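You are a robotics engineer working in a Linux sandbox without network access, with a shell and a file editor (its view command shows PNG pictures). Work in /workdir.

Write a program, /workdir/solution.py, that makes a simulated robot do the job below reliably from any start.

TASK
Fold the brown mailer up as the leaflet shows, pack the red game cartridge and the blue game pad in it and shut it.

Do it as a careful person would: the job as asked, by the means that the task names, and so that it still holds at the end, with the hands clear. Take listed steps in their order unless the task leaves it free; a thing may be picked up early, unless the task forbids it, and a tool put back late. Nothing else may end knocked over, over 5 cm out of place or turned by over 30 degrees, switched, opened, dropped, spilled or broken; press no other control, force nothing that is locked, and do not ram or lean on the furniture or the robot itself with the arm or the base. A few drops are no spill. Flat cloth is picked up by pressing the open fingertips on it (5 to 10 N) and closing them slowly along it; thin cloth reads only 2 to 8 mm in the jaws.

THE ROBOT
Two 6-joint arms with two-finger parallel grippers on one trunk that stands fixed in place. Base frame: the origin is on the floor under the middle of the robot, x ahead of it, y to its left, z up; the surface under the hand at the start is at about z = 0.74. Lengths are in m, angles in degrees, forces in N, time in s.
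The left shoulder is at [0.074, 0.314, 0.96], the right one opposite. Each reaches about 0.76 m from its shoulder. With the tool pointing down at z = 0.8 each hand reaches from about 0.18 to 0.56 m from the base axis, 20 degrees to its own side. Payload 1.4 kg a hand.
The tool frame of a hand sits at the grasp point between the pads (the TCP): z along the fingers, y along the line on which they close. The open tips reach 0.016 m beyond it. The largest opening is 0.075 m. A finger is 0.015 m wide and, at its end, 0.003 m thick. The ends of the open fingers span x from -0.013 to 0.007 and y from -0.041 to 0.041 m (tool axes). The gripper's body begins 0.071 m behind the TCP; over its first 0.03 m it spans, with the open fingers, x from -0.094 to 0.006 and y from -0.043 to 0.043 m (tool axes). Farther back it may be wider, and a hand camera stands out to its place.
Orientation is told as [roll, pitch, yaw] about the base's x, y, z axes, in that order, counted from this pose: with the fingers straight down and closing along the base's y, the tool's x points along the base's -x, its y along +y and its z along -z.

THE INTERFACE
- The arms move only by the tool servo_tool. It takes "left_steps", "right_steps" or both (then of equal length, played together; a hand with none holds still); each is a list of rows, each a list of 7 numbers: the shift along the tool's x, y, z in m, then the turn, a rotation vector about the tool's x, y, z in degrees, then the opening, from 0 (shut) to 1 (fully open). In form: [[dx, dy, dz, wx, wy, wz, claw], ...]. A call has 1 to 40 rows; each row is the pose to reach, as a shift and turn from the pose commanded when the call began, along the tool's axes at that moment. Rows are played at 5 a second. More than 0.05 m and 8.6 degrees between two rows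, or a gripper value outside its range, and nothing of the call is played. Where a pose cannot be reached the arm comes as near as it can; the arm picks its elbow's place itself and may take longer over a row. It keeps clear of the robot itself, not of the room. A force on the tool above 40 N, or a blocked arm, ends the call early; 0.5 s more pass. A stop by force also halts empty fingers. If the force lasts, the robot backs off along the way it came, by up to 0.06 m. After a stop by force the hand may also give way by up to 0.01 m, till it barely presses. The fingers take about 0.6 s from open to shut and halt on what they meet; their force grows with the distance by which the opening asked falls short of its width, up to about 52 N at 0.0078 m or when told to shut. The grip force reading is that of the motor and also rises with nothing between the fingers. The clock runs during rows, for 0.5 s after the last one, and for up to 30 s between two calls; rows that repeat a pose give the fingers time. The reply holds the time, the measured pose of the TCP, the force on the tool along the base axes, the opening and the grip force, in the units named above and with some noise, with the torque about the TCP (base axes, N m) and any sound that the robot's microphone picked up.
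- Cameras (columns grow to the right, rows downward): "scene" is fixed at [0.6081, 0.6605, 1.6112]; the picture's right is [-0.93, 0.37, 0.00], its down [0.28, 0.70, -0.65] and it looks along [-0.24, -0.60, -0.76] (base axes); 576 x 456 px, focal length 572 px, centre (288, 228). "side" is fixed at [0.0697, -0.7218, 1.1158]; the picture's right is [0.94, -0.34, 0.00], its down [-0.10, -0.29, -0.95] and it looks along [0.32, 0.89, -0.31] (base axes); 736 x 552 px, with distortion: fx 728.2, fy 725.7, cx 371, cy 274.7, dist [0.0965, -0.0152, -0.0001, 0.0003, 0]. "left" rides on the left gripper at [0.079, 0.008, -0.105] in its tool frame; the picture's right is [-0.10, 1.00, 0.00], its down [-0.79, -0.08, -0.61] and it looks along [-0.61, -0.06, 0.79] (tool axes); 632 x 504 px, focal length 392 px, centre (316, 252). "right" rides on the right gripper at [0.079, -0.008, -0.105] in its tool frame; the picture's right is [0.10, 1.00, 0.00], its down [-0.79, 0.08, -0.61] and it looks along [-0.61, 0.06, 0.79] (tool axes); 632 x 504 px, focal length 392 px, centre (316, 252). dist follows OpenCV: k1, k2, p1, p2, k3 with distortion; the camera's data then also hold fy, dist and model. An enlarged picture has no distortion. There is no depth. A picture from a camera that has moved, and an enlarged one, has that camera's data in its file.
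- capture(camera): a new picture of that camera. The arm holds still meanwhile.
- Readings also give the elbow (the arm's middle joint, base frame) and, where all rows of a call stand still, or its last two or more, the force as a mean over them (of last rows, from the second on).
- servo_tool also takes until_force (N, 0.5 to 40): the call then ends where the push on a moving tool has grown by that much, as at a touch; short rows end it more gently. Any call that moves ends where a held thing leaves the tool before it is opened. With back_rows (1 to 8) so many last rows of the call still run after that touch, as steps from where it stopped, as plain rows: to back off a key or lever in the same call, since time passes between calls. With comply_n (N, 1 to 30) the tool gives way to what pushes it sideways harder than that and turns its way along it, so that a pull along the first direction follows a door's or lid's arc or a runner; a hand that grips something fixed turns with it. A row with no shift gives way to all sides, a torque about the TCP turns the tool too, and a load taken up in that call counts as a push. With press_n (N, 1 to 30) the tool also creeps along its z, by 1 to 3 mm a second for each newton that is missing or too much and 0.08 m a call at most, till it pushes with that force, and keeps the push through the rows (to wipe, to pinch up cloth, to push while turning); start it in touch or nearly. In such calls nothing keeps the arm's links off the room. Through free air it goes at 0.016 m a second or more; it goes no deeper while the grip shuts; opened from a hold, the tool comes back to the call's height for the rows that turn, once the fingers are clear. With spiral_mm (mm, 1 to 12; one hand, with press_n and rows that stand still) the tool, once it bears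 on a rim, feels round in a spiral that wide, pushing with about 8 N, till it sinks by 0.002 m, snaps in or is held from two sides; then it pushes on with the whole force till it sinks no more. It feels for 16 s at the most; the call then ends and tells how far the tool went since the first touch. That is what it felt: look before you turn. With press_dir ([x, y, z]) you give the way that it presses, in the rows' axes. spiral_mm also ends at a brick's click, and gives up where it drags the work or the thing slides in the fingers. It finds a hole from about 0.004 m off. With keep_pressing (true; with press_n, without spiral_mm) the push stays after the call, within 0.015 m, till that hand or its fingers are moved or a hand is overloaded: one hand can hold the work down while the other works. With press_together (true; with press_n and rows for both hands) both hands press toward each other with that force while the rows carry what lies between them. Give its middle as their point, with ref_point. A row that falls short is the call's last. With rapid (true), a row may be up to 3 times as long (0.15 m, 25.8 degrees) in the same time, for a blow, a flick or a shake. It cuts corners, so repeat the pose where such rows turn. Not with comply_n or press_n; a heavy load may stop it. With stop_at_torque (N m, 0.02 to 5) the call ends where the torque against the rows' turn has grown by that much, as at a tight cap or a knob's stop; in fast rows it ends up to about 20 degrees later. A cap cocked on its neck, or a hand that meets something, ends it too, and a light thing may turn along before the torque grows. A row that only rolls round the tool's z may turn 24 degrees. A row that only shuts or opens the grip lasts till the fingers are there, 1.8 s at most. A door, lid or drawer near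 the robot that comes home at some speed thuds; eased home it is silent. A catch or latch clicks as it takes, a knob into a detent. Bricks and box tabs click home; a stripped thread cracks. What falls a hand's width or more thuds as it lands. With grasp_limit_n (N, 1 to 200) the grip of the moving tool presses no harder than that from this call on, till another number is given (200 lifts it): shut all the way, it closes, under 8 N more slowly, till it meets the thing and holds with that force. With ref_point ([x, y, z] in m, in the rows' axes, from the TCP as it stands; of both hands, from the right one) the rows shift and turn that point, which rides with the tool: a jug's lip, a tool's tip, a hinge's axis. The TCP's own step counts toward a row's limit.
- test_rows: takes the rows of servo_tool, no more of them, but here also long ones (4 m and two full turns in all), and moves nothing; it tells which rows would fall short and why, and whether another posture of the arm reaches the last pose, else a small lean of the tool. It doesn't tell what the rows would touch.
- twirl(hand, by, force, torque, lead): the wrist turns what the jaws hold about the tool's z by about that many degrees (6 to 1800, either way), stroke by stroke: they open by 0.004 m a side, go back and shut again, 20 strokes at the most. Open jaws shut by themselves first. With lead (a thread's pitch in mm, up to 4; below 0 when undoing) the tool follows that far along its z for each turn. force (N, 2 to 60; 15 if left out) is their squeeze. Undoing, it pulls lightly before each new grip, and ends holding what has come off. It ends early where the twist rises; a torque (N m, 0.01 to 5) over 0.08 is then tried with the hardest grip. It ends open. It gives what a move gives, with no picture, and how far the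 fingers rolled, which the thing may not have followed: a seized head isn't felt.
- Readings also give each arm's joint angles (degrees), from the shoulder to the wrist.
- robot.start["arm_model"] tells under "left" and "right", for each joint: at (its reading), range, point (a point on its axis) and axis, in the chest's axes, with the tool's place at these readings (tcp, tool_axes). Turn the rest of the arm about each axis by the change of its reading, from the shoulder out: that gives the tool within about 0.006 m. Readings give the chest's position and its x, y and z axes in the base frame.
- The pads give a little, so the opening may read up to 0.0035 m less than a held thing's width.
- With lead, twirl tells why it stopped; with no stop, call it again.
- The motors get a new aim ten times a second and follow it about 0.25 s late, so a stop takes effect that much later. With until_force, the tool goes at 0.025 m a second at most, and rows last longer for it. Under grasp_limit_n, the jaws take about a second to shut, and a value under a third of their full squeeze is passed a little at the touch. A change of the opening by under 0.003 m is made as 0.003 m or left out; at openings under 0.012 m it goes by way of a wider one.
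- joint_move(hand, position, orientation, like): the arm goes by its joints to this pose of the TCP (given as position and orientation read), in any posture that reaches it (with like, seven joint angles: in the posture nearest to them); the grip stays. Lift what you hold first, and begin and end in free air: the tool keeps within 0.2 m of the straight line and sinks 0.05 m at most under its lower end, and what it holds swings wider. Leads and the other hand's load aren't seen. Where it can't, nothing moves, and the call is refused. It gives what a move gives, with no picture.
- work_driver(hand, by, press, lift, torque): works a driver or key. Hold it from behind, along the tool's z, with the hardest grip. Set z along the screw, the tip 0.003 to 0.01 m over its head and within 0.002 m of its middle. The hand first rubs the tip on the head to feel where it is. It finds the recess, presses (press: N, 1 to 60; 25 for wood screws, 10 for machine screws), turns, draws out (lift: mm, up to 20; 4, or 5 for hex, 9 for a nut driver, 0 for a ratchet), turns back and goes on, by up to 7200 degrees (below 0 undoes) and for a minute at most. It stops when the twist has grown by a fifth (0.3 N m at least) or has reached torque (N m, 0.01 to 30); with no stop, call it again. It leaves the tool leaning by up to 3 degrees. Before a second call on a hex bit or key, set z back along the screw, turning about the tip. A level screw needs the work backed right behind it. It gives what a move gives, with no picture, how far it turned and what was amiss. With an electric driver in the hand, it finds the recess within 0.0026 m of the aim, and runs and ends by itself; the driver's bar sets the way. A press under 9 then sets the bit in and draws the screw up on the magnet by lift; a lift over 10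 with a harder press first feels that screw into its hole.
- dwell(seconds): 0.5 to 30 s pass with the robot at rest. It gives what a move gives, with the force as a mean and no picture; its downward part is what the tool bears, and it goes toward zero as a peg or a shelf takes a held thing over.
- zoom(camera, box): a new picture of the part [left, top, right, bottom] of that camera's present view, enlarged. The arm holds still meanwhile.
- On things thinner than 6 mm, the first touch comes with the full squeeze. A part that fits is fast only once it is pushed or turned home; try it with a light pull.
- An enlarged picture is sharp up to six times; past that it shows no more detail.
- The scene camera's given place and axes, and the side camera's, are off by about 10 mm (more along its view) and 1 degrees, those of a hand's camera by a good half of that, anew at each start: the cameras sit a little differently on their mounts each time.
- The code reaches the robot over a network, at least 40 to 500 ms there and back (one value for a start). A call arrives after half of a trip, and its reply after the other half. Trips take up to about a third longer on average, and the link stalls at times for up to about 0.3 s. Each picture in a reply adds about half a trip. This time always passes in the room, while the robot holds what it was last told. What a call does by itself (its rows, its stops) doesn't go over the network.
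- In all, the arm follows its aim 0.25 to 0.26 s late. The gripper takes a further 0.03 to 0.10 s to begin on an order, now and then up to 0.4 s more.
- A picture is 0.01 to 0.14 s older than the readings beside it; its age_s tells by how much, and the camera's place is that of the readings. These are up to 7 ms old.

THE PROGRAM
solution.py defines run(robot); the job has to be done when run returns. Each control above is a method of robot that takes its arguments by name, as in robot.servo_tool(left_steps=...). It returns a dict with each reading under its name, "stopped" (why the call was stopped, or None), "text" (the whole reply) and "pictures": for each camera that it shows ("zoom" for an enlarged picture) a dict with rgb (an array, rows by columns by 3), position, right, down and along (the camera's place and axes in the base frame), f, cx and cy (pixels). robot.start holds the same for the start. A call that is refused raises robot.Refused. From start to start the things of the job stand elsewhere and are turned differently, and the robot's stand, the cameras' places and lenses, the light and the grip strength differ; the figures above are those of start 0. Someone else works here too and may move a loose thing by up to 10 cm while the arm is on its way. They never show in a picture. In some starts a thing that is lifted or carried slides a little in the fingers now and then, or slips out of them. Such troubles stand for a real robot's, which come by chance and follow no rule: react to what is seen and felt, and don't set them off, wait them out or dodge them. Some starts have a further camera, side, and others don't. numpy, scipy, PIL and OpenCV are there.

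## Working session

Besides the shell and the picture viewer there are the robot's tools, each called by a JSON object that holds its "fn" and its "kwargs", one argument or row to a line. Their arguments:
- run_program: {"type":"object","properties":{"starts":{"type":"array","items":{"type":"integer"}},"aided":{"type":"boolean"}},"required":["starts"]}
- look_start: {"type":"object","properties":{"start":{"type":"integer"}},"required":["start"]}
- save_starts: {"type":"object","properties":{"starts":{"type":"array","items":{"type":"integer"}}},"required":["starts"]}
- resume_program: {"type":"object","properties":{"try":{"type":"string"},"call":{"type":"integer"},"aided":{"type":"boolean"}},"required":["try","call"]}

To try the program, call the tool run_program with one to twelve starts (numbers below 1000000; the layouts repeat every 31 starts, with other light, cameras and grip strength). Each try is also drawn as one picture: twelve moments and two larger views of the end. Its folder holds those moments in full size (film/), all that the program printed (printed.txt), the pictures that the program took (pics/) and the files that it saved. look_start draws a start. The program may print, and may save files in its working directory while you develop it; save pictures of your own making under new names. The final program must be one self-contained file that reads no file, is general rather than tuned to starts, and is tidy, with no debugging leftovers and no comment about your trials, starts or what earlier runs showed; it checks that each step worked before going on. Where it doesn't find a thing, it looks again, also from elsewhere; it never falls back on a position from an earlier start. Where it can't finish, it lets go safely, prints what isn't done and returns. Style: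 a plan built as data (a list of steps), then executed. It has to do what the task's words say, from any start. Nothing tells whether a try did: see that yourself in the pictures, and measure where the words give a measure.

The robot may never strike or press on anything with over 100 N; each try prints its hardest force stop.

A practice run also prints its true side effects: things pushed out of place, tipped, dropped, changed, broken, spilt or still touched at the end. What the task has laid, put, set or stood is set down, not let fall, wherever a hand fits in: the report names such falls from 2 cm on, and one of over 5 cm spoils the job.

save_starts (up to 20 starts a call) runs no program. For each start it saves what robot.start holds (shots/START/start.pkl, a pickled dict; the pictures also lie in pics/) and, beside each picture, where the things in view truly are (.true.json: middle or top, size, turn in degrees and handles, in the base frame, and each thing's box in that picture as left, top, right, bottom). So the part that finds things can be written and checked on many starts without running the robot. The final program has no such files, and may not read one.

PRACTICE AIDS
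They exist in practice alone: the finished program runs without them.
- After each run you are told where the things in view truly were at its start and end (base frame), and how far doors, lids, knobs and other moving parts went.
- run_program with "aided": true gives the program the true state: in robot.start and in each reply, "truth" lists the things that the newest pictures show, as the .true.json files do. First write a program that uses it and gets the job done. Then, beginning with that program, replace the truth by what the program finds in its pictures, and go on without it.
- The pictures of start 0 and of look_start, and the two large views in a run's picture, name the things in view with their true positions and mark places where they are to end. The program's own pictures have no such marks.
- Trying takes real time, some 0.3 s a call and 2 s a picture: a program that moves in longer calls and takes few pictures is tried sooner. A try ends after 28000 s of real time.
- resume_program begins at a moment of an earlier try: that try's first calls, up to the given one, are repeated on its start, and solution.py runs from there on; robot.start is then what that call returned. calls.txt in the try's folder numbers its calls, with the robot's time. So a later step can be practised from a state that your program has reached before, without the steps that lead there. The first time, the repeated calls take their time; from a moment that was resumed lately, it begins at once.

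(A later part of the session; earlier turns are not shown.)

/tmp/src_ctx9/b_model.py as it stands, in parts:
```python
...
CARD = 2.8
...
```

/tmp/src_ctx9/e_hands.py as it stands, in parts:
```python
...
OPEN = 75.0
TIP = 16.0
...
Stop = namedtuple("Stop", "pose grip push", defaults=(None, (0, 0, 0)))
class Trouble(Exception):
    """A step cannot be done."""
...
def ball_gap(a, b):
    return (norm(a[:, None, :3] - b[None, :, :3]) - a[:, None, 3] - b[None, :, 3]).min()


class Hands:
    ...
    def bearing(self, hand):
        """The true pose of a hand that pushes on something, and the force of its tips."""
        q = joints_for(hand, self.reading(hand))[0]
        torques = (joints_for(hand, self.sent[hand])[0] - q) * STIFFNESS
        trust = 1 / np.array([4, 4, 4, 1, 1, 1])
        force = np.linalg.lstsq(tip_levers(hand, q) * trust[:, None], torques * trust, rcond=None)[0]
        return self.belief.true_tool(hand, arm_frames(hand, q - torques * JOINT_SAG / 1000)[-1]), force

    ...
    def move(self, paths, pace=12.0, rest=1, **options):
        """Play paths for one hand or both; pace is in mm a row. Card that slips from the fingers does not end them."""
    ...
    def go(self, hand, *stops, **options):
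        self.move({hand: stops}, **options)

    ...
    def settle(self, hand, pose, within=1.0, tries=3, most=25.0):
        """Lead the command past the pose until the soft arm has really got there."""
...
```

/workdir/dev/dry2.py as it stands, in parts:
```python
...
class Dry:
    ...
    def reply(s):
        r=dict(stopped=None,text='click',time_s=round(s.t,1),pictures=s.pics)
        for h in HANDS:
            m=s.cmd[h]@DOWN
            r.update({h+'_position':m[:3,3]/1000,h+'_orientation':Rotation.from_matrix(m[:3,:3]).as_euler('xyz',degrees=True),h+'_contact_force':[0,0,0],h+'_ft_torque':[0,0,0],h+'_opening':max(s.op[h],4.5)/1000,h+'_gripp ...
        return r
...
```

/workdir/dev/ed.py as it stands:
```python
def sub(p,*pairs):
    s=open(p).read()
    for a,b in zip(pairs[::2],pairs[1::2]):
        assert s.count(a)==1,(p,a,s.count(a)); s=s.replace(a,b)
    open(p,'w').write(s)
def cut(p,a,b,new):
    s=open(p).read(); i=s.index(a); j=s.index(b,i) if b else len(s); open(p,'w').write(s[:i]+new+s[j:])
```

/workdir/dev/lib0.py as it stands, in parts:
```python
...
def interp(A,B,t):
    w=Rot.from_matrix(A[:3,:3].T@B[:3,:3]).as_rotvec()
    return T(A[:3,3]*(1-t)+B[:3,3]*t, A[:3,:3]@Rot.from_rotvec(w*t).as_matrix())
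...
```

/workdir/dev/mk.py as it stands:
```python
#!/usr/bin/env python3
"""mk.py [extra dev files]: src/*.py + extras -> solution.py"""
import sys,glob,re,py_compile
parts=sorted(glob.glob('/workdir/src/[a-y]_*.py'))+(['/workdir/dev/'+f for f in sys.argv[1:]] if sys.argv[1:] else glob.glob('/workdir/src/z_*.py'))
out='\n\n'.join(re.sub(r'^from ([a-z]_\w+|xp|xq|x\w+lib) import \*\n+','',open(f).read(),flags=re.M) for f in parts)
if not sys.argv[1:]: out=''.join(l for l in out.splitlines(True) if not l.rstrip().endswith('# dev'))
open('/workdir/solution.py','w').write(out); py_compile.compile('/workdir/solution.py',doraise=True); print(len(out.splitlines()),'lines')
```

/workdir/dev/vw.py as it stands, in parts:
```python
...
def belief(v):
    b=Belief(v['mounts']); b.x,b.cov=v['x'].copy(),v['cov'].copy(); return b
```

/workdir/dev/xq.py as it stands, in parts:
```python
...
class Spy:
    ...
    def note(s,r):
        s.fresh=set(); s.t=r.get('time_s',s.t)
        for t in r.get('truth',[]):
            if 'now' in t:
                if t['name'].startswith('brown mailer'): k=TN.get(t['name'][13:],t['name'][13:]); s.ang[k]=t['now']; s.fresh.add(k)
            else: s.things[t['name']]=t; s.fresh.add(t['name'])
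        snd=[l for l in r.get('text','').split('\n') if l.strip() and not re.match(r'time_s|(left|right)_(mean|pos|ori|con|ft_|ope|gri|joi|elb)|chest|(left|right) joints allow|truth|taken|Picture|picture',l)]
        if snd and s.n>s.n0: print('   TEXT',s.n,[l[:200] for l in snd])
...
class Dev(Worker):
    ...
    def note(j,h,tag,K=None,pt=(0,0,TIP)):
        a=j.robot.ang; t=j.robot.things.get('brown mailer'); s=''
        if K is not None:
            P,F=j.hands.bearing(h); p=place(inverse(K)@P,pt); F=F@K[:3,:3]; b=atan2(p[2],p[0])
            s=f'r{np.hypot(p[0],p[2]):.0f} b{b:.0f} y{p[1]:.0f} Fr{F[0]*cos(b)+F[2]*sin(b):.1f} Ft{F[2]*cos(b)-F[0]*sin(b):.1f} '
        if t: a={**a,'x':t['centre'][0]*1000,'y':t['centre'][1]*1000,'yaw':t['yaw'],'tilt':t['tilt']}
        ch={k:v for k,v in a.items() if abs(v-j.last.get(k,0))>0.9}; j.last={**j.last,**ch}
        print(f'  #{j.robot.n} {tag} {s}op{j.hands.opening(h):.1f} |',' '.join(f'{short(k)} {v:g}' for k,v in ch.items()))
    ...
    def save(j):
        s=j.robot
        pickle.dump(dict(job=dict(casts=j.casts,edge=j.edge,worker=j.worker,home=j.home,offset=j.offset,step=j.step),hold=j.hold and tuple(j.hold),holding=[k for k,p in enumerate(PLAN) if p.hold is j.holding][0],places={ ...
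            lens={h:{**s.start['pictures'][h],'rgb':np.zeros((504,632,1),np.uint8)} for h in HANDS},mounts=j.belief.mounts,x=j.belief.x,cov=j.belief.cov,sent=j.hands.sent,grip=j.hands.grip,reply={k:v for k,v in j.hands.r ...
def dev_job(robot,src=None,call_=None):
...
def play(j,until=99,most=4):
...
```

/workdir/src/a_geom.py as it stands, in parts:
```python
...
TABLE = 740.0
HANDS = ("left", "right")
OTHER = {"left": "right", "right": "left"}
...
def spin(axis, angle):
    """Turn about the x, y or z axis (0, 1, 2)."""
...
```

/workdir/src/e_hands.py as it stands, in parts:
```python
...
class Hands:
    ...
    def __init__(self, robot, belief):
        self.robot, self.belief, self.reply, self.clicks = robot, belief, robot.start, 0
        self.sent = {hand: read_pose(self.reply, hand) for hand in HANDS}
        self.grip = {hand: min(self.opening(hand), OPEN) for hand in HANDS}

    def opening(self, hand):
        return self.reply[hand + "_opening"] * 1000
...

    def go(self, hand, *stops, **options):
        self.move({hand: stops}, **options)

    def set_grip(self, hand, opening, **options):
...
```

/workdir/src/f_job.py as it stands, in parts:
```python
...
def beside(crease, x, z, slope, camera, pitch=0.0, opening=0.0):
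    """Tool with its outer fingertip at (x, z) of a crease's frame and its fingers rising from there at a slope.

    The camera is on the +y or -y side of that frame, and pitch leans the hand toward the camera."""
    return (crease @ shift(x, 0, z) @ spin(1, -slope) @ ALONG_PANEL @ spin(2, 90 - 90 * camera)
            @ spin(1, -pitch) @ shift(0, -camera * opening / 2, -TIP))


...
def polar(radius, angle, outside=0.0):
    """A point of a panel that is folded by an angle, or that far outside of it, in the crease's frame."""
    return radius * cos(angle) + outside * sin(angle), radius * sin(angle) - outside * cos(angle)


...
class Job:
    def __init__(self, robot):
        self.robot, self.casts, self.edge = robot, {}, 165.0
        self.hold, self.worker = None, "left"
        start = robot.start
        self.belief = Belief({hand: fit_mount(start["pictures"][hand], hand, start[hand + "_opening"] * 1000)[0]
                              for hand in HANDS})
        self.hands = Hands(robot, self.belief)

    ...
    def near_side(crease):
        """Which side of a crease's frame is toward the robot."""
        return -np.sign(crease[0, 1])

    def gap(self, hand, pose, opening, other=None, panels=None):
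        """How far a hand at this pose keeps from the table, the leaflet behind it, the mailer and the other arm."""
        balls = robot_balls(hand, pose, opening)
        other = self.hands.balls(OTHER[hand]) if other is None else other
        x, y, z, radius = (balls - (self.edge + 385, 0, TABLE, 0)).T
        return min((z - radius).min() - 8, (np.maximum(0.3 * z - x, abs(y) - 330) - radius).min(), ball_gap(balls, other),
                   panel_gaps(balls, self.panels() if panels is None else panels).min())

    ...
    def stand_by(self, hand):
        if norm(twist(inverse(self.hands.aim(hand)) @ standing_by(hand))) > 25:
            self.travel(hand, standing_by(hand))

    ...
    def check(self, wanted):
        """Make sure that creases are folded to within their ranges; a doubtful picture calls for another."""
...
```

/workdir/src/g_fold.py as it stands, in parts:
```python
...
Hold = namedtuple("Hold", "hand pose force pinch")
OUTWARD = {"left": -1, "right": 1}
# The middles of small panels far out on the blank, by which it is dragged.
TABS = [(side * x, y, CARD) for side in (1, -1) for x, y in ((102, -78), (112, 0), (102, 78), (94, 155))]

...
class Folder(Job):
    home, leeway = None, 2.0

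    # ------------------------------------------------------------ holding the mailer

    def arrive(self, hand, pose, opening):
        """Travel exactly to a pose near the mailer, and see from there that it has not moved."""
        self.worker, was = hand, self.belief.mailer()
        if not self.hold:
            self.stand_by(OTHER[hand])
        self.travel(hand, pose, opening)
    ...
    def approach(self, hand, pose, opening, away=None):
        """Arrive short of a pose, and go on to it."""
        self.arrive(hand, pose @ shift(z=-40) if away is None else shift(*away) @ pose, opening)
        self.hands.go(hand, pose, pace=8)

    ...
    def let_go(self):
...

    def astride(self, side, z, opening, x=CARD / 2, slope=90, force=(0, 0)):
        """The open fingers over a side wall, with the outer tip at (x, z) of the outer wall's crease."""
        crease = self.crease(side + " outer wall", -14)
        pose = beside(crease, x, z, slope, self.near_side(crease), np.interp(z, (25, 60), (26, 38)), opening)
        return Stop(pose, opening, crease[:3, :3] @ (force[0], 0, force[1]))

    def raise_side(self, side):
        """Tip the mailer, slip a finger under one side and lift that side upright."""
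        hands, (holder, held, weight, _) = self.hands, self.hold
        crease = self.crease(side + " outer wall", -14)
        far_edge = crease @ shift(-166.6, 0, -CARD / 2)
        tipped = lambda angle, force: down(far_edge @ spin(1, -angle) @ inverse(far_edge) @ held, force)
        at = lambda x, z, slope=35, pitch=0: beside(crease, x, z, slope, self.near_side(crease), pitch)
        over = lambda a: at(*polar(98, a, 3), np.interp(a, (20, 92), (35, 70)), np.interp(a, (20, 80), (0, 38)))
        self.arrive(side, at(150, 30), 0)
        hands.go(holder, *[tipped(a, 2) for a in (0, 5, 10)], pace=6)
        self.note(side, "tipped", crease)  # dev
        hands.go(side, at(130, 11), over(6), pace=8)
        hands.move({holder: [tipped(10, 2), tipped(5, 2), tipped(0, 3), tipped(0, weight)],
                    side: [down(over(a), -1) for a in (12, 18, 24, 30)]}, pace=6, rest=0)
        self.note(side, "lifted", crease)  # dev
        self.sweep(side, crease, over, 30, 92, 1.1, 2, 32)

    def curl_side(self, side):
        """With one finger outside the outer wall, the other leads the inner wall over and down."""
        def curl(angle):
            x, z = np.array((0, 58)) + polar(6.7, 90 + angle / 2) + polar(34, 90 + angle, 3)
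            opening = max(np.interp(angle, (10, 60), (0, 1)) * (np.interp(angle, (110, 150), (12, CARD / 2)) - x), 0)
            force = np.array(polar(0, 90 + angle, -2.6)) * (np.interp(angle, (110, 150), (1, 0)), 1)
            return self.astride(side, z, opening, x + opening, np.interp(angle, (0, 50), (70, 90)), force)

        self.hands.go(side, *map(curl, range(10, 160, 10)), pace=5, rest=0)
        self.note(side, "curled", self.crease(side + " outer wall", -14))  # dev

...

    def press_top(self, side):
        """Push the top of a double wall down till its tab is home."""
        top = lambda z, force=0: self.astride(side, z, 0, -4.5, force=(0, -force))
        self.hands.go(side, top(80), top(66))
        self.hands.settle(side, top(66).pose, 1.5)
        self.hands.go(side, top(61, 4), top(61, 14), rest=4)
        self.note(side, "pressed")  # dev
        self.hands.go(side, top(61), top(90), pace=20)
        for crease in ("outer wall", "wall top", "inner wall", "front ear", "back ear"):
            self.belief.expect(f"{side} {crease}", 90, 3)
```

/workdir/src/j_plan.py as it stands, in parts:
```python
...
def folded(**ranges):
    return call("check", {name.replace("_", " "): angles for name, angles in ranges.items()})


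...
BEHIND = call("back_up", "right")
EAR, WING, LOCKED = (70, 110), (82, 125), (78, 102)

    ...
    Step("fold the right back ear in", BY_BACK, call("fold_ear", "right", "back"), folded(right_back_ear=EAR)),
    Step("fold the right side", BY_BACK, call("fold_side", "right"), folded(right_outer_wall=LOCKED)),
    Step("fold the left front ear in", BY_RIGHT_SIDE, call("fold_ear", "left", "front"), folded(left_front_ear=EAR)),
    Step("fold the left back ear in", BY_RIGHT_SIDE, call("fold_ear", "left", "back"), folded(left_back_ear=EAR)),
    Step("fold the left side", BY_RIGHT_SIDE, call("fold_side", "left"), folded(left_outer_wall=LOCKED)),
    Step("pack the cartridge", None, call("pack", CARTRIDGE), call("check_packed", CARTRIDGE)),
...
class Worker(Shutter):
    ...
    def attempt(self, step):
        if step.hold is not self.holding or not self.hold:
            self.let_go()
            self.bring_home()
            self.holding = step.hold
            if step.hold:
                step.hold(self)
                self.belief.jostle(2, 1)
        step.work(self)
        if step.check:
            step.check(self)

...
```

```bash
cd /workdir; cat > /tmp/e1.py <<'E'
from ed import *
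G='src/g_fold.py'
cut(G,'    def astride(self','    def raise_side','''    def astride(self, side, z, opening, x=CARD / 2, slope=90, force=(0, 0), lean=0):
        """The open fingers over a side wall that leans out so far, with the outer tip at (x, z) of its crease."""
        crease = self.crease(side + " outer wall", -14) @ spin(1, lean)
        pose = beside(crease, x, z, slope, self.near_side(crease), np.interp(z, (25, 60), (26, 38)), opening)
        return Stop(pose, opening, crease[:3, :3] @ (force[0], 0, force[1]))

''')
cut(G,'    def curl_side','    def press_top','''    def curl(self, side, start, lean):
        """The path on which one finger leads the inner wall over and down, while the other comes to the outer wall."""
        for angle, out in np.linspace((start, lean), (150, 0), 15):
            x, z = np.array((0, 58)) + polar(6.7, 90 + angle / 2) + polar(34, 90 + angle, 3)
            opening = max(np.interp(angle, (10, 60), (0, 1)) * (np.interp(angle, (110, 150), (12, CARD / 2)) - x), 0)
            force = np.array(polar(0, 90 + angle, -2.6)) * (np.interp(angle, (110, 150), (1, 0)), 1)
            yield self.astride(side, z, opening, x + opening, np.interp(angle, (0, 50), (70, 90)), force, out)

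    def roll_side(self, side):
        """Roll a side over its ears, from wherever it stands, and end with the fingers astride it."""
        outer, top, inner = (self.belief.angle(f"{side} {name}") for name in SIDE_CREASES)
        if top + inner < 30:
            self.raise_side(side)
            path = list(self.curl(side, 10, 0))
        else:
            path = [self.astride(side, 40, 27, 8)] if outer > 78 else list(self.curl(side, min(top + inner - 15, 85), 90 - outer))
            self.approach(side, path[0].pose, path[0].grip)
        self.hands.go(side, *path, pace=5, rest=0)
        self.note(side, "curled", self.crease(side + " outer wall", -14))  # dev

    def squeeze_side(self, side):
        """Squeeze the double wall near its foot and slide the fingers down it, which draws the tab into its slot."""
        hands, clicks = self.hands, self.hands.clicks
        shut = lambda z, force: self.astride(side, z, 9.5, force=(0, -force))._replace(grip=0)
        hands.go(side, self.astride(side, 20, 27))
        hands.settle(side, self.astride(side, 20, 27).pose, 1.5)
        hands.go(side, self.astride(side, 20, 13), pace=3, rest=0)
        for limit, z, force in ((8, 20, 0), (8, 16, 11), (8, 16, 17), (5, 16, 14), (12, 16, 24)):
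            if hands.clicks == clicks:
                hands.go(side, shut(z, force), pace=5, rest=4, limit=limit)
                self.note(side, f"slide {limit} {force} z{hands.bearing(side)[0][2, 3] - TABLE - TIP:.0f} g{hands.reply[side + '_gripper_force']}")  # dev
        hands.go(side, shut(14, 0), limit=5)
        hands.go(side, self.astride(side, 14, 16, 3.5), self.astride(side, 14, 22, 6), pace=2, rest=0)
        hands.go(side, self.astride(side, 80, 22, 6), rest=0)
        self.note(side, "up")  # dev

    def fold_side(self, side):
        """Raise a side, roll it over the ears and lock its tab."""
        clicks = self.hands.clicks
        self.roll_side(side)
        self.squeeze_side(side)
        self.press_top(side)
        if self.hands.clicks > clicks:
            self.locked.add(side)

    def check_side(self, side):
        """Make sure that a side stands and that its tab was heard to click."""
        unsure = () if side in self.locked else SIDE_CREASES[1:]
        self.check({f"{side} outer wall": (78, 102), **{f"{side} {name}": (50, 130) for name in unsure}})
        if side not in self.locked:
            raise Trouble(f"the {side} tab did not click")

''')
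sub(G,'''for crease in ("outer wall", "wall top", "inner wall", "front ear", "back ear"):''','''for crease in (*SIDE_CREASES, "front ear", "back ear"):''',
 '''OUTWARD = {"left": -1, "right": 1}
''','''OUTWARD = {"left": -1, "right": 1}
SIDE_CREASES = ("outer wall", "wall top", "inner wall")
''','''    home, leeway = None, 2.0
''','''    def __init__(self, robot):
        super().__init__(robot)
        self.home, self.leeway, self.locked = None, 2.0, set()
''')
sub('src/e_hands.py','''    def go(self, hand, *stops, **options):
        self.move({hand: stops}, **options)
''','''    def go(self, hand, *stops, limit=200, **options):
        """Move one hand; limit is the most that its fingers may squeeze."""
        if limit != self.limit[hand]:
            options["grasp_limit_n"] = self.limit[hand] = limit
        self.move({hand: stops}, **options)
''','''        self.grip = {hand: min(self.opening(hand), OPEN) for hand in HANDS}
''','''        self.grip = {hand: min(self.opening(hand), OPEN) for hand in HANDS}
        self.limit = dict.fromkeys(HANDS, 200)
''')
sub('src/f_job.py','ball_gap(balls, other),\n','ball_gap(balls, other) - 25,\n')
sub('src/j_plan.py','folded(right_outer_wall=LOCKED)','call("check_side", "right")','folded(left_outer_wall=LOCKED)','call("check_side", "left")',
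 'EAR, WING, LOCKED = (70, 110), (82, 125), (78, 102)','EAR, WING = (70, 110), (82, 125)',
 '''        if step.hold is not self.holding or not self.hold:
            self.let_go()
''','''        if step.hold is not self.holding or not self.hold:
            if self.hold:
                self.stand_by(OTHER[self.hold.hand])
            self.let_go()
''')
sub('dev/xq.py','home=j.home,','home=j.home,locked=j.locked,leeway=2.0,')
E
./run.sh /tmp/e1.py; cat dev/dry2.py; cat dev/w5.py
```

```text
"""dry2.py starts...: the whole plan on a kinematic stand-in"""
import sys; sys.path[:0]=['/workdir/src','/workdir/dev']
from xq import *
from builtins import print
import io, contextlib, traceback
class Dry:
    Refused=RuntimeError
    def __init__(s,start):
        s.start=dict(pickle.load(open(f'/workdir/shots/{start}/start.pkl','rb'))); s.t=0; s.pics=s.start['pictures']
        s.cmd={h:read_pose(s.start,h) for h in HANDS}; s.op={h:75. for h in HANDS}; s.start.update(s.reply())
    def reply(s):
        r=dict(stopped=None,text='click',time_s=round(s.t,1),pictures=s.pics)
        for h in HANDS:
            m=s.cmd[h]@DOWN
            r.update({h+'_position':m[:3,3]/1000,h+'_orientation':Rotation.from_matrix(m[:3,:3]).as_euler('xyz',degrees=True),h+'_contact_force':[0,0,0],h+'_ft_torque':[0,0,0],h+'_opening':max(s.op[h],4.5)/1000,h+'_gripper_force':0})
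        return r
    def servo_tool(s,**kw):
        for h in HANDS:
            if h+'_steps' in kw:
                rows=kw[h+'_steps']; n=len(rows); last=np.eye(4)
                for r in rows:
                    m=motion(np.multiply(r[:6],(1e3,1e3,1e3,1,1,1))); d=twist(inverse(last)@m); last=m
                    assert norm(d[:3])<=50 and norm(d[3:])<=8.6,d
                s.cmd[h]=s.cmd[h]@m; s.op[h]=rows[-1][6]*75
        s.t+=n/5+0.8; return s.reply()
    def dwell(s,seconds): s.t+=seconds; return s.reply()
    def capture(s,camera): s.t+=.5; return s.reply()
def truths(n):
    T={}
    for c in ('left','right','scene'):
        T.update({t['name']:t for t in json.load(open(f'/workdir/shots/{n}/pics/000_{c}.true.json'))['things']})
    return T
EDGE={11:390,27:345,4:320,17:320,24:320}
class Blind(Worker):
    def note(j,*a): pass
    def view(j,camera):
        j.hands.snap(camera); j.pics+=1
        class V:
            def table_edge(v): return j.E
            def find_mailer(v,*a): return j.M
            def find_item(v,item): return j.places.get(item,j.I[item]) if item not in j.moved else j.moved[item]
        return V()
    def glance(j,h,doubtful=()):
        j.view(h); j.belief.cov[:22,:22]=np.eye(22)*.3; return .9
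    def carry(j,item,*s,**o): j.hands.go(item.hand,*s,**o)
    def set_down(j,item,pose,lead,opening):
        super().set_down(item,pose,lead,opening); j.moved[item]=pose@inverse(j.heldp)
    def pick(j,item,where,way):
        j.heldp=super().pick(item,where,way); j.log.append(f'{item.name[:3]}{way}'); return j.heldp
    def check_packed(j,item): j.overlook(item.hand,j.spot(0,-10,20),230)
def trial(n,edge=None,yaw=None,until=99):
    T=truths(n); j=Blind(Dry(n)); t=T['brown mailer']; j.pics=0; j.log=[]; j.moved={}
    j.E=edge or EDGE.get(n,165); j.M=np.array([t['centre'][0]*1000,t['centre'][1]*1000,t['yaw'] if yaw is None else yaw])
    j.I={i:lying(T[i.name]['centre'][0]*1000,T[i.name]['centre'][1]*1000,T[i.name]['yaw']+90) if i.name in T else lying(420,330*SIDE[i.hand],0) for i in (CARTRIDGE,PAD)}
    t0=time.process_time(); bad=[]
    for k,step in enumerate(PLAN[:until]):
        try: j.leeway=99; j.attempt(step)
        except Trouble as e:
            fr=[f.name for f in traceback.extract_tb(e.__traceback__)][2:5]; bad.append(f'{k} {step.name}: {e} {fr}')
            if k<4: break
            j.hold=None; j.hands.robot.cmd={h:standing_by(h) for h in HANDS}; j.hands.reply=j.hands.robot.reply(); j.hands.sent=dict(j.hands.robot.cmd)
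    print(n,j.M,f't={j.hands.robot.t:.0f} pics={j.pics} cpu={time.process_time()-t0:.0f}',j.log,{i.name[:3]:m[:2,3].round() for i,m in j.moved.items()} if until<9 else '',*['\n    '+b for b in bad],flush=True)
    return j
if __name__=='__main__':
    for n in sys.argv[2:] or range(31): trial(int(n),until=int(sys.argv[1]))
"""arm-to-arm gaps per step, dry"""
from dry2 import *
import dry2
def gaps(n,first,last,pose,home=None):
    j=Blind(Dry(n)); j.pics=0; j.log=[]; j.moved={}; j.edge=165; j.leeway=99; j.belief.x[:3]=pose
    j.I={i:lying(420,350*SIDE[i.hand],0) for i in (CARTRIDGE,PAD)}; j.bring_home=lambda *a:None
    R=j.hands.robot; R.cmd={h:standing_by(h) for h in HANDS}; j.hands.reply=R.reply(); j.hands.sent=dict(R.cmd)
    if first>8:
        for c,a in (('front',90),('back',44 if first==9 else 73),('flap',31),('left front ear',-20),('right front ear',-20)): j.belief.expect(c,a,1)
    if first>12:
        for c in ("outer wall","wall top","inner wall","front ear","back ear"): j.belief.expect('right '+c,90,1)
        j.belief.expect('back',88,1)
    play_=j.hands._play; rec=[]
    def spy(rows,rest,o):
        n=max(map(len,rows.values()))
        for k in range(0,n):
            B={h:robot_balls(h,*(rows[h][min(k,len(rows[h])-1)] if h in rows else (j.hands.sent[h],j.hands.grip[h]))) for h in HANDS}
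            a,b=B['left'],B['right']; d=norm(a[:,None,:3]-b[None,:,:3])-a[:,None,3]-b[None,:,3]
            if d.min()<60:
                nb=len(BODY_BALLS)+7; e=d[-nb:,-nb:]; i,m=np.unravel_index(e.argmin(),e.shape)
                rec.append((int(e.min()),int(d[-7:,-7:].min()),[f.name for f in traceback.extract_stack() if 'src' in f.filename and 'e_hands' not in f.filename][-1],int(i-len(BODY_BALLS)),int(m-len(BODY_BALLS))))
        return play_(rows,rest,o)
    j.hands._play=spy; out=[]
    for k in range(first,last+1):
        rec.clear()
        try: j.attempt(PLAN[k])
        except Trouble as e: out.append(f'{k}:X {e}'); j.hold=None; R.cmd={h:standing_by(h) for h in HANDS}; j.hands.reply=R.reply(); j.hands.sent=dict(R.cmd); continue
        if rec and min(rec)[0]<45: out.append(f'{k}:{min(rec)}'.replace(' ','').replace("'",''))
    print(pose,*out)
if __name__=='__main__':
    for p in ((369,12,-4),(397,-2,187),(363,13,179),(374,4,-2),(359,-5,0),(368,17,179)): gaps(0,4,7,p)
    for p in ((390,-2,-87),(379,-3,-86),(381,12,-84),(375,8,-90)): gaps(0,10,21,p)
```

```bash
cd /workdir; sed -i 's/\[self.astride(side, 40, 27, 8)\] if outer > 78 else/[self.astride(side, 40, 27, 8)] if top + inner > 160 else/' src/g_fold.py; (./run.sh dev/dry2.py 99 0 2 4 6 7 9 13 > /tmp/d1.txt 2>&1 &  ./run.sh dev/dry2.py 99 16 17 23 24 27 30 > /tmp/d2.txt 2>&1; wait); cat /tmp/d1.txt /tmp/d2.txt | cut -c1-220; ./run.sh dev/w5.py 2>&1 | cut -c1-300
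```

```text
0 [307.  98. -77.] t=850 pics=62 cpu=34 ['red(10, -5, 0)', 'blu(10, -5, 0)', 'red(10, -5, 0)', 'blu(10, -5, 0)'] 
2 [ 486. -116.  -89.] t=876 pics=64 cpu=34 ['red(10, -5, 0)', 'blu(10, -5, 0)', 'red(10, -5, 0)', 'blu(10, -5, 0)'] 
4 [467.  50. 113.] t=842 pics=61 cpu=32 ['blu(10, -5, 0)', 'red(10, -5, 0)', 'blu(10, -5, 0)'] 
6 [ 382. -158.  -97.] t=848 pics=62 cpu=28 ['red(10, -5, 0)', 'blu(10, -5, 0)', 'red(10, -5, 0)', 'blu(10, -5, 0)'] 
7 [480. -96.  96.] t=864 pics=63 cpu=32 ['blu(10, -5, 0)', 'red(10, -5, 0)', 'blu(10, -5, 0)'] 
9 [ 484.   60. -160.] t=853 pics=62 cpu=34 ['red(10, -5, 0)', 'blu(10, -5, 0)', 'red(10, -5, 0)', 'blu(10, -5, 0)'] 
13 [485.  96. -84.] t=849 pics=62 cpu=29 ['red(10, -5, 0)', 'blu(10, -5, 0)', 'red(10, -5, 0)', 'blu(10, -5, 0)'] 
16 [404. 109. 165.] t=830 pics=61 cpu=31 ['blu(10, -5, 0)', 'red(10, -5, 0)', 'blu(10, -5, 0)'] 
17 [480. 122. 126.] t=849 pics=61 cpu=32 ['blu(10, -5, 0)', 'red(10, -5, 0)', 'blu(10, -5, 0)'] 
23 [ 445.   -7. -127.] t=849 pics=62 cpu=29 ['red(10, -5, 0)', 'blu(10, -5, 0)', 'red(10, -5, 0)', 'blu(10, -5, 0)'] 
24 [494. -56. 158.] t=836 pics=61 cpu=30 ['red(10, -5, 0)', 'red(10, -5, 0)', 'blu(10, -5, 0)'] 
27 [ 454.   10. -149.] t=856 pics=62 cpu=31 ['red(10, -5, 0)', 'blu(10, -5, 0)', 'red(10, -5, 0)', 'blu(10, -5, 0)'] 
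30 [418. -69. 102.] t=840 pics=61 cpu=32 ['red(10, -5, 0)', 'red(10, -5, 0)', 'blu(10, -5, 0)'] 
(369, 12, -4) 4:(36,103,fold_flat,-12,-1) 5:(21,105,fold_flat,-1,-8) 7:(37,92,raise_back,-27,5)
(397, -2, 187) 4:(33,93,fold_flat,-1,-8) 5:(22,107,fold_flat,-12,-1) 7:(35,91,raise_back,5,-23)
(363, 13, 179) 4:(38,108,fold_flat,-1,-8) 5:(23,105,fold_flat,-12,-1) 7:(38,93,raise_back,5,-23)
(374, 4, -2) 4:(37,104,fold_flat,-12,-1) 5:(22,103,fold_flat,-1,-8) 7:(38,93,raise_back,-27,5)
(359, -5, 0) 4:(38,109,fold_flat,-12,-1) 5:(22,106,fold_flat,-1,-8) 7:(38,93,raise_back,-27,5)
(368, 17, 179) 4:(38,107,fold_flat,-1,-8) 5:(24,103,fold_flat,-12,-1) 7:(38,93,raise_back,5,-23)
(390, -2, -87)
(379, -3, -86)
(381, 12, -84)
(375, 8, -90)
```

```bash
cd /workdir; cat > dev/y1.py <<'E'
from xq import *
def run(robot):
    j=dev_job(robot); j.teach=False; j.patience=3; play(j)
E
python3 dev/mk.py xq.py y1.py
```

```text
2044 lines
```

{"fn": "run_program", "kwargs": {
  "starts": [31,33,35,37,38,40,44,47,48,54,58,61],
  "aided": true
}}

```text
start 31: the program ran to its end; ended at 1091 s after 487 calls; force stops 0; side effects: post box right side is still touched; post box right inner is still touched; picture: runs/055_start31/film.png
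truly, at the start (base frame, m): brown mailer middle [0.307, 0.098, 0.741], turned -77.0 degrees; red game cartridge middle [0.547, 0.276, 0.748], turned -61.0 degrees; brown mailer inside top [0.311, 0.098, 0.743], turned -77.0 degrees; blue game pad middle [0.434, -0.257, 0.748], turned 16.0 degrees; brown mailer right front ear middle [0.254, -0.018, 0.741], turned to -0.0 degrees (shut 90.0, open 0.0); brown mailer right wall top middle [0.338, -0.044, 0.741], turned to -0.0 degrees (shut 90.0, open 0.0); brown mailer right inner wall middle [0.345, -0.074, 0.741], turned to -0.0 degrees (shut 90.0, open 0.0); brown mailer right outer wall middle [0.331, -0.012, 0.741], turned to -0.0 degrees (shut 90.0, open 0.0); brown mailer front wall middle [0.231, 0.081, 0.741], turned to 0.0 degrees (shut 90.0, open 0.0); brown mailer right back ear middle [0.404, 0.016, 0.741], turned to 0.0 degrees (shut 90.0, open 0.0); brown mailer back wall middle [0.383, 0.115, 0.741], turned to -0.0 degrees (shut 90.0, open 0.0); brown mailer right lid wing middle [0.478, 0.041, 0.741], turned to 0.0 degrees (shut 90.0, open 0.0); folded yellow t-shirt middle [0.486, 0.775, 0.771], turned -89.0 degrees; folded yellow t-shirt middle [0.478, 0.767, 0.75], turned -91.0 degrees; brown mailer left front ear middle [0.21, 0.18, 0.741], turned to -0.0 degrees (shut 90.0, open 0.0); brown mailer left inner wall middle [0.268, 0.27, 0.741], turned to -0.0 degrees (shut 90.0, open 0.0)
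truly, at the end (base frame, m): brown mailer middle [0.383, -0.004, 0.741], turned -92.0 degrees; red game cartridge middle [0.471, 0.374, 0.748], turned -91.0 degrees; brown mailer inside top [0.387, -0.004, 0.743], turned -92.0 degrees; blue game pad middle [0.425, -0.34, 0.748], turned 60.0 degrees; brown mailer right wall top middle [0.38, -0.084, 0.8], turned to 89.0 degrees (shut 90.0, open 0.0); brown mailer right front ear middle [0.352, -0.083, 0.769], turned to 89.4 degrees (shut 90.0, open 0.0); brown mailer right inner wall middle [0.38, -0.081, 0.771], turned to 91.5 degrees (shut 90.0, open 0.0); brown mailer right outer wall middle [0.38, -0.088, 0.771], turned to 89.6 degrees (shut 90.0, open 0.0); brown mailer right back ear middle [0.408, -0.085, 0.769], turned to 89.4 degrees (shut 90.0, open 0.0); brown mailer front wall middle [0.333, -0.003, 0.77], turned to 89.6 degrees (shut 90.0, open 0.0); brown mailer right lid wing middle [0.43, -0.099, 0.847], turned to 0.1 degrees (shut 90.0, open 0.0); brown mailer back wall middle [0.432, -0.006, 0.771], turned to 89.7 degrees (shut 90.0, open 0.0); brown mailer left lid wing middle [0.436, 0.087, 0.847], turned to 0.1 degrees (shut 90.0, open 0.0); brown mailer lid middle [0.433, -0.006, 0.847], turned to -1.0 degrees (shut 90.0, open 0.0); brown mailer left wall top middle [0.385, 0.076, 0.799], turned to 90.7 degrees (shut 90.0, open 0.0); brown mailer tuck flap middle [0.424, -0.005, 0.917], turned to 25.1 degrees (shut 90.0, open 0.0)
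truly, parts that move: brown mailer right front ear turns from 90 (shut) to 0 (open) degrees: -0 at the start, -46.1 to 137.4 on the way, 89.4 at the end; brown mailer right wall top turns from 90 (shut) to 0 (open) degrees: -0 at the start, -0 to 98.4 on the way, 89 at the end; brown mailer right inner wall turns from 90 (shut) to 0 (open) degrees: -0 at the start, -0.1 to 111 on the way, 91.5 at the end; brown mailer right outer wall turns from 90 (shut) to 0 (open) degrees: -0 at the start, -0 to 90.4 on the way, 89.6 at the end; brown mailer front wall turns from 90 (shut) to 0 (open) degrees: 0 at the start, 0 to 153 on the way, 89.6 at the end; brown mailer right back ear turns from 90 (shut) to 0 (open) degrees: 0 at the start, 0 to 147.5 on the way, 89.4 at the end; brown mailer back wall turns from 90 (shut) to 0 (open) degrees: -0 at the start, -0 to 129.4 on the way, 89.7 at the end; brown mailer right lid wing turns from 90 (shut) to 0 (open) degrees: 0 at the start, 0 to 0.2 on the way, 0.1 at the end
FAILED fold the left side: Trouble('the left tab did not click') 15

start 33: the program ran to its end; ended at 961 s after 460 calls; force stops 0; side effects: post box right side is still touched; post box right inner is still touched; picture: runs/055_start33/film.png
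truly, at the start (base frame, m): brown mailer middle [0.486, -0.117, 0.741], turned -89.0 degrees; red game cartridge middle [0.497, 0.155, 0.748], turned 41.0 degrees; brown mailer inside top [0.49, -0.117, 0.743], turned -89.0 degrees; blue game pad middle [0.574, -0.389, 0.748], turned -35.0 degrees; folded yellow t-shirt middle [0.586, 0.625, 0.771], turned -89.0 degrees; folded yellow t-shirt middle [0.578, 0.617, 0.75], turned -91.0 degrees; brown mailer right inner wall middle [0.489, -0.293, 0.741], turned to -0.0 degrees (shut 90.0, open 0.0); brown mailer right front ear middle [0.412, -0.219, 0.741], turned to -0.0 degrees (shut 90.0, open 0.0)
truly, at the end (base frame, m): brown mailer middle [0.376, 0.006, 0.742], turned -87.0 degrees; red game cartridge middle [0.497, 0.344, 0.748], turned 92.0 degrees; brown mailer inside top [0.38, 0.006, 0.743], turned -87.0 degrees; blue game pad middle [0.369, -0.376, 0.748], turned -90.0 degrees; brown mailer right wall top middle [0.38, -0.074, 0.799], turned to 91.7 degrees (shut 90.0, open 0.0); brown mailer right inner wall middle [0.38, -0.071, 0.771], turned to 88.7 degrees (shut 90.0, open 0.0); brown mailer right front ear middle [0.352, -0.075, 0.769], turned to 89.4 degrees (shut 90.0, open 0.0); brown mailer right outer wall middle [0.38, -0.077, 0.771], turned to 89.6 degrees (shut 90.0, open 0.0); brown mailer right back ear middle [0.408, -0.073, 0.769], turned to 89.4 degrees (shut 90.0, open 0.0); brown mailer left wall top middle [0.372, 0.086, 0.8], turned to 89.0 degrees (shut 90.0, open 0.0); brown mailer front wall middle [0.327, 0.003, 0.77], turned to 89.6 degrees (shut 90.0, open 0.0); brown mailer right lid wing middle [0.431, -0.085, 0.847], turned to 0.1 degrees (shut 90.0, open 0.0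); brown mailer left lid wing middle [0.422, 0.101, 0.847], turned to -1.2 degrees (shut 90.0, open 0.0); brown mailer left front ear middle [0.344, 0.085, 0.77], turned to 89.4 degrees (shut 90.0, open 0.0); brown mailer back wall middle [0.425, 0.008, 0.771], turned to 89.6 degrees (shut 90.0, open 0.0); brown mailer left outer wall middle [0.372, 0.089, 0.771], turned to 89.5 degrees (shut 90.0, open 0.0)
truly, parts that move: brown mailer right inner wall turns from 90 (shut) to 0 (open) degrees: -0 at the start, -0 to 110.9 on the way, 88.7 at the end; brown mailer right front ear turns from 90 (shut) to 0 (open) degrees: -0 at the start, -45.6 to 139.1 on the way, 89.4 at the end; brown mailer left inner wall turns from 90 (shut) to 0 (open) degrees: -0 at the start, -0 to 111 on the way, 90.3 at the end; brown mailer left wall top turns from 90 (shut) to 0 (open) degrees: -0 at the start, -0 to 99.1 on the way, 89 at the end; brown mailer left front ear turns from 90 (shut) to 0 (open) degrees: -0 at the start, -45.6 to 142.3 on the way, 89.4 at the end; brown mailer left outer wall turns from 90 (shut) to 0 (open) degrees: -0 at the start, -1.8 to 90.3 on the way, 89.5 at the end; brown mailer right wall top turns from 90 (shut) to 0 (open) degrees: -0 at the start, -0 to 99.2 on the way, 91.7 at the end; brown mailer right outer wall turns from 90 (shut) to 0 (open) degrees: -0 at the start, -0 to 90.4 on the way, 89.6 at the end
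FAILED fold the left side: Trouble('the left tab did not click') 15

start 35: the program ran to its end; ended at 1256 s after 589 calls; force stops 0; side effects: none; picture: runs/055_start35/film.png
truly, at the start (base frame, m): brown mailer middle [0.467, 0.05, 0.741], turned 113.0 degrees; red game cartridge middle [0.541, 0.358, 0.748], turned 136.0 degrees; brown mailer inside top [0.463, 0.049, 0.743], turned 113.0 degrees; blue game pad middle [0.509, -0.253, 0.748], turned 129.0 degrees; brown mailer tuck flap middle [0.258, -0.04, 0.741], turned to -0.0 degrees (shut 90.0, open 0.0); brown mailer lid middle [0.325, -0.011, 0.741], turned to -0.0 degrees (shut 90.0, open 0.0); brown mailer right back ear middle [0.356, 0.113, 0.741], turned to 0.0 degrees (shut 90.0, open 0.0); brown mailer right lid wing middle [0.288, 0.074, 0.741], turned to 0.0 degrees (shut 90.0, open 0.0); brown mailer left lid wing middle [0.362, -0.096, 0.741], turned to 0.0 degrees (shut 90.0, open 0.0); brown mailer right wall top middle [0.409, 0.183, 0.741], turned to -0.0 degrees (shut 90.0, open 0.0); brown mailer right inner wall middle [0.396, 0.212, 0.741], turned to 0.0 degrees (shut 90.0, open 0.0); brown mailer right outer wall middle [0.422, 0.154, 0.741], turned to -0.0 degrees (shut 90.0, open 0.0); brown mailer back wall middle [0.395, 0.019, 0.741], turned to -0.0 degrees (shut 90.0, open 0.0); brown mailer left back ear middle [0.437, -0.073, 0.741], turned to 0.0 degrees (shut 90.0, open 0.0); brown mailer right front ear middle [0.496, 0.174, 0.741], turned to -0.0 degrees (shut 90.0, open 0.0); brown mailer left outer wall middle [0.511, -0.053, 0.741], turned to -0.0 degrees (shut 90.0, open 0.0)
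truly, at the end (base frame, m): brown mailer middle [0.393, 0.013, 0.741], turned -85.0 degrees; red game cartridge middle [0.403, 0.007, 0.751], turned 5.0 degrees; brown mailer inside top [0.397, 0.013, 0.743], turned -85.0 degrees; blue game pad middle [0.394, 0.011, 0.767], turned -175.0 degrees; brown mailer left wall top middle [0.387, 0.093, 0.8], turned to 85.1 degrees (shut 90.0, open 0.0); brown mailer left front ear middle [0.359, 0.091, 0.769], turned to 89.4 degrees (shut 90.0, open 0.0); brown mailer left outer wall middle [0.387, 0.096, 0.771], turned to 89.5 degrees (shut 90.0, open 0.0); brown mailer right wall top middle [0.4, -0.067, 0.8], turned to 89.9 degrees (shut 90.0, open 0.0); brown mailer left inner wall middle [0.387, 0.089, 0.772], turned to 94.1 degrees (shut 90.0, open 0.0); brown mailer left lid wing middle [0.389, 0.085, 0.776], turned to 90.2 degrees (shut 90.0, open 0.0); brown mailer right front ear middle [0.372, -0.069, 0.769], turned to 89.4 degrees (shut 90.0, open 0.0); brown mailer left back ear middle [0.414, 0.095, 0.769], turned to 89.4 degrees (shut 90.0, open 0.0); brown mailer right outer wall middle [0.4, -0.07, 0.771], turned to 89.5 degrees (shut 90.0, open 0.0); brown mailer right inner wall middle [0.399, -0.063, 0.771], turned to 89.4 degrees (shut 90.0, open 0.0); brown mailer right lid wing middle [0.4, -0.057, 0.776], turned to 95.4 degrees (shut 90.0, open 0.0); brown mailer right back ear middle [0.427, -0.065, 0.769], turned to 89.4 degrees (shut 90.0, open 0.0)
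truly, parts that move: brown mailer tuck flap turns from 90 (shut) to 0 (open) degrees: -0 at the start, -0 to 121 on the way, 88.1 at the end; brown mailer lid turns from 90 (shut) to 0 (open) degrees: -0 at the start, -5.6 to 91.5 on the way, 91.5 at the end; brown mailer right back ear turns from 90 (shut) to 0 (open) degrees: 0 at the start, 0 to 141.4 on the way, 89.4 at the end; brown mailer right lid wing turns from 90 (shut) to 0 (open) degrees: 0 at the start, 0 to 161.8 on the way, 95.4 at the end; brown mailer left lid wing turns from 90 (shut) to 0 (open) degrees: 0 at the start, -1.5 to 153.4 on the way, 90.2 at the end; brown mailer right wall top turns from 90 (shut) to 0 (open) degrees: -0 at the start, -0 to 99.1 on the way, 89.9 at the end; brown mailer right inner wall turns from 90 (shut) to 0 (open) degrees: 0 at the start, 0 to 108.7 on the way, 89.4 at the end; brown mailer right outer wall turns from 90 (shut) to 0 (open) degrees: -0 at the start, -17.5 to 90.4 on the way, 89.5 at the end
ok 22

start 37: the program ran to its end; ended at 233 s after 99 calls; force stops 1, the hardest at 40 N; side effects: none; picture: runs/055_start37/film.png
truly, at the start (base frame, m): brown mailer middle [0.382, -0.158, 0.741], turned -97.0 degrees; red game cartridge middle [0.489, 0.054, 0.748], turned 25.0 degrees; brown mailer inside top [0.386, -0.158, 0.743], turned -97.0 degrees; blue game pad middle [0.473, -0.368, 0.748], turned -60.0 degrees; brown mailer right inner wall middle [0.36, -0.333, 0.741], turned to -0.0 degrees (shut 90.0, open 0.0); brown mailer right wall top middle [0.364, -0.301, 0.741], turned to -0.0 degrees (shut 90.0, open 0.0); folded yellow t-shirt middle [0.536, 0.625, 0.771], turned -89.0 degrees; brown mailer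 right front ear middle [0.293, -0.249, 0.741], turned to -0.0 degrees (shut 90.0, open 0.0); folded yellow t-shirt middle [0.528, 0.617, 0.75], turned -91.0 degrees; brown mailer right outer wall middle [0.368, -0.269, 0.741], turned to -0.0 degrees (shut 90.0, open 0.0); brown mailer right back ear middle [0.445, -0.267, 0.741], turned to 0.0 degrees (shut 90.0, open 0.0); brown mailer left inner wall middle [0.403, 0.017, 0.741], turned to -0.0 degrees (shut 90.0, open 0.0)
truly, at the end (base frame, m): brown mailer middle [0.357, -0.043, 0.742], turned -159.0 degrees; red game cartridge middle [0.499, 0.336, 0.748], turned 91.0 degrees; brown mailer inside top [0.359, -0.046, 0.743], turned -159.0 degrees; blue game pad middle [0.495, -0.376, 0.748], turned -90.0 degrees; brown mailer tuck flap middle [0.437, -0.255, 0.742], turned to 0.1 degrees (shut 90.0, open 0.0); brown mailer left lid wing middle [0.499, -0.155, 0.742], turned to 0.1 degrees (shut 90.0, open 0.0); brown mailer back wall middle [0.385, -0.116, 0.742], turned to 0.1 degrees (shut 90.0, open 0.0); brown mailer left back ear middle [0.479, -0.079, 0.742], turned to 0.1 degrees (shut 90.0, open 0.0); brown mailer left outer wall middle [0.463, -0.003, 0.742], turned to 0.0 degrees (shut 90.0, open 0.0); brown mailer lid middle [0.412, -0.187, 0.742], turned to 0.2 degrees (shut 90.0, open 0.0); brown mailer left wall top middle [0.493, 0.008, 0.742], turned to -0.0 degrees (shut 90.0, open 0.0); brown mailer front wall middle [0.33, 0.03, 0.742], turned to -0.2 degrees (shut 90.0, open 0.0); brown mailer left front ear middle [0.425, 0.065, 0.742], turned to -0.1 degrees (shut 90.0, open 0.0); brown mailer left inner wall middle [0.522, 0.019, 0.742], turned to -0.0 degrees (shut 90.0, open 0.0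); brown mailer right back ear middle [0.289, -0.15, 0.742], turned to 0.1 degrees (shut 90.0, open 0.0); brown mailer right outer wall middle [0.252, -0.082, 0.742], turned to -0.0 degrees (shut 90.0, open 0.0)
truly, parts that move: brown mailer right inner wall turns from 90 (shut) to 0 (open) degrees: -0 at the start, -0 to -0 on the way, 0 at the end; brown mailer right wall top turns from 90 (shut) to 0 (open) degrees: -0 at the start, -0 to -0 on the way, 0 at the end; brown mailer right front ear turns from 90 (shut) to 0 (open) degrees: -0 at the start, -0 to -0 on the way, 0 at the end; brown mailer right outer wall turns from 90 (shut) to 0 (open) degrees: -0 at the start, -0 to -0 on the way, -0 at the end; brown mailer right back ear turns from 90 (shut) to 0 (open) degrees: 0 at the start, 0 to 0.1 on the way, 0.1 at the end; brown mailer left inner wall turns from 90 (shut) to 0 (open) degrees: -0 at the start, -0 to -0 on the way, -0 at the end; brown mailer left wall top turns from 90 (shut) to 0 (open) degrees: -0 at the start, -0 to -0 on the way, -0 at the end; brown mailer left front ear turns from 90 (shut) to 0 (open) degrees: -0 at the start, -0.1 to -0 on the way, -0.1 at the end
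FAILED lay the blank across: Trouble('the mailer does not look as it s 3

start 38: the program ran to its end; ended at 984 s after 433 calls; force stops 0; side effects: post box right side is still touched; post box right inner is still touched; post box left side is still touched; post box left inner is still touched; post box front is still touched; picture: runs/055_start38/film.png
truly, at the start (base frame, m): brown mailer middle [0.48, -0.096, 0.741], turned 96.0 degrees; red game cartridge middle [0.491, 0.301, 0.748], turned -23.0 degrees; brown mailer inside top [0.476, -0.097, 0.743], turned 96.0 degrees; blue game pad middle [0.412, -0.279, 0.748], turned -128.0 degrees; brown mailer lid middle [0.327, -0.113, 0.741], turned to -0.0 degrees (shut 90.0, open 0.0); brown mailer tuck flap middle [0.255, -0.121, 0.741], turned to -0.0 degrees (shut 90.0, open 0.0); brown mailer left lid wing middle [0.337, -0.206, 0.741], turned to 0.0 degrees (shut 90.0, open 0.0); brown mailer back wall middle [0.403, -0.105, 0.741], turned to -0.0 degrees (shut 90.0, open 0.0); brown mailer left back ear middle [0.415, -0.205, 0.741], turned to 0.0 degrees (shut 90.0, open 0.0); brown mailer right lid wing middle [0.316, -0.021, 0.741], turned to 0.0 degrees (shut 90.0, open 0.0); brown mailer right back ear middle [0.393, -0.004, 0.741], turned to 0.0 degrees (shut 90.0, open 0.0); brown mailer left outer wall middle [0.493, -0.208, 0.741], turned to -0.0 degrees (shut 90.0, open 0.0); brown mailer left wall top middle [0.496, -0.24, 0.741], turned to -0.0 degrees (shut 90.0, open 0.0); brown mailer left inner wall middle [0.5, -0.271, 0.741], turned to -0.0 degrees (shut 90.0, open 0.0); brown mailer right outer wall middle [0.468, 0.016, 0.741], turned to -0.0 degrees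 (shut 90.0, open 0.0); brown mailer right wall top middle [0.464, 0.048, 0.741], turned to -0.0 degrees (shut 90.0, open 0.0)
truly, at the end (base frame, m): brown mailer middle [0.373, 0.008, 0.741], turned -84.0 degrees; red game cartridge middle [0.494, 0.345, 0.748], turned -88.0 degrees; brown mailer inside top [0.377, 0.008, 0.743], turned -84.0 degrees; blue game pad middle [0.384, -0.371, 0.748], turned -87.0 degrees; brown mailer left front ear middle [0.336, 0.085, 0.769], turned to 89.4 degrees (shut 90.0, open 0.0); brown mailer right wall top middle [0.382, -0.071, 0.799], turned to 92.3 degrees (shut 90.0, open 0.0); brown mailer right inner wall middle [0.381, -0.068, 0.771], turned to 88.2 degrees (shut 90.0, open 0.0); brown mailer right outer wall middle [0.382, -0.075, 0.771], turned to 90.0 degrees (shut 90.0, open 0.0); brown mailer right front ear middle [0.354, -0.075, 0.769], turned to 89.5 degrees (shut 90.0, open 0.0); brown mailer left outer wall middle [0.364, 0.091, 0.771], turned to 89.6 degrees (shut 90.0, open 0.0); brown mailer left inner wall middle [0.365, 0.085, 0.772], turned to 93.4 degrees (shut 90.0, open 0.0); brown mailer left wall top middle [0.364, 0.088, 0.8], turned to 87.0 degrees (shut 90.0, open 0.0); brown mailer right back ear middle [0.41, -0.069, 0.769], turned to 89.5 degrees (shut 90.0, open 0.0); brown mailer left back ear middle [0.392, 0.091, 0.769], turned to 89.4 degrees (shut 90.0, open 0.0); brown mailer front wall middle [0.324, 0.003, 0.77], turned to 88.9 degrees (shut 90.0, open 0.0); brown mailer right lid wing middle [0.434, -0.079, 0.847], turned to 0.1 degrees (shut 90.0, open 0.0)
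truly, parts that move: brown mailer lid turns from 90 (shut) to 0 (open) degrees: -0 at the start, -1.3 to 12.6 on the way, -1.1 at the end; brown mailer tuck flap turns from 90 (shut) to 0 (open) degrees: -0 at the start, -0 to 67.8 on the way, 28 at the end; brown mailer left lid wing turns from 90 (shut) to 0 (open) degrees: 0 at the start, -1.4 to 0.5 on the way, -1.2 at the end; brown mailer back wall turns from 90 (shut) to 0 (open) degrees: -0 at the start, -0 to 128.4 on the way, 89.5 at the end; brown mailer left back ear turns from 90 (shut) to 0 (open) degrees: 0 at the start, -10.6 to 134 on the way, 89.4 at the end; brown mailer right lid wing turns from 90 (shut) to 0 (open) degrees: 0 at the start, 0 to 0.2 on the way, 0.1 at the end; brown mailer right back ear turns from 90 (shut) to 0 (open) degrees: 0 at the start, 0 to 138.2 on the way, 89.5 at the end; brown mailer left outer wall turns from 90 (shut) to 0 (open) degrees: -0 at the start, -0 to 90.4 on the way, 89.6 at the end
FAILED fold the left side: Trouble('the left arm was in its own way') 15

start 40: the program ran to its end; ended at 978 s after 493 calls; force stops 0; side effects: none; picture: runs/055_start40/film.png
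truly, at the start (base frame, m): brown mailer middle [0.484, 0.06, 0.741], turned -160.0 degrees; red game cartridge middle [0.34, 0.315, 0.748], turned 34.0 degrees; brown mailer inside top [0.486, 0.056, 0.743], turned -160.0 degrees; blue game pad middle [0.467, -0.308, 0.748], turned -4.0 degrees; brown mailer right lid wing middle [0.449, -0.117, 0.741], turned to 0.0 degrees (shut 90.0, open 0.0); brown mailer right back ear middle [0.415, -0.046, 0.741], turned to 0.0 degrees (shut 90.0, open 0.0); brown mailer right front ear middle [0.363, 0.098, 0.741], turned to -0.0 degrees (shut 90.0, open 0.0); brown mailer right inner wall middle [0.318, 0.0, 0.741], turned to -0.0 degrees (shut 90.0, open 0.0); brown mailer right wall top middle [0.348, 0.011, 0.741], turned to -0.0 degrees (shut 90.0, open 0.0); brown mailer front wall middle [0.458, 0.133, 0.741], turned to 0.0 degrees (shut 90.0, open 0.0); brown mailer right outer wall middle [0.379, 0.022, 0.741], turned to -0.0 degrees (shut 90.0, open 0.0); brown mailer lid middle [0.536, -0.086, 0.741], turned to -0.0 degrees (shut 90.0, open 0.0); brown mailer tuck flap middle [0.561, -0.154, 0.741], turned to -0.0 degrees (shut 90.0, open 0.0); brown mailer back wall middle [0.511, -0.014, 0.741], turned to -0.0 degrees (shut 90.0, open 0.0); brown mailer left front ear middle [0.554, 0.166, 0.741], turned to -0.0 degrees (shut 90.0, open 0.0); brown mailer left lid wing middle [0.624, -0.055, 0.741], turned to 0.0 degrees (shut 90.0, open 0.0)
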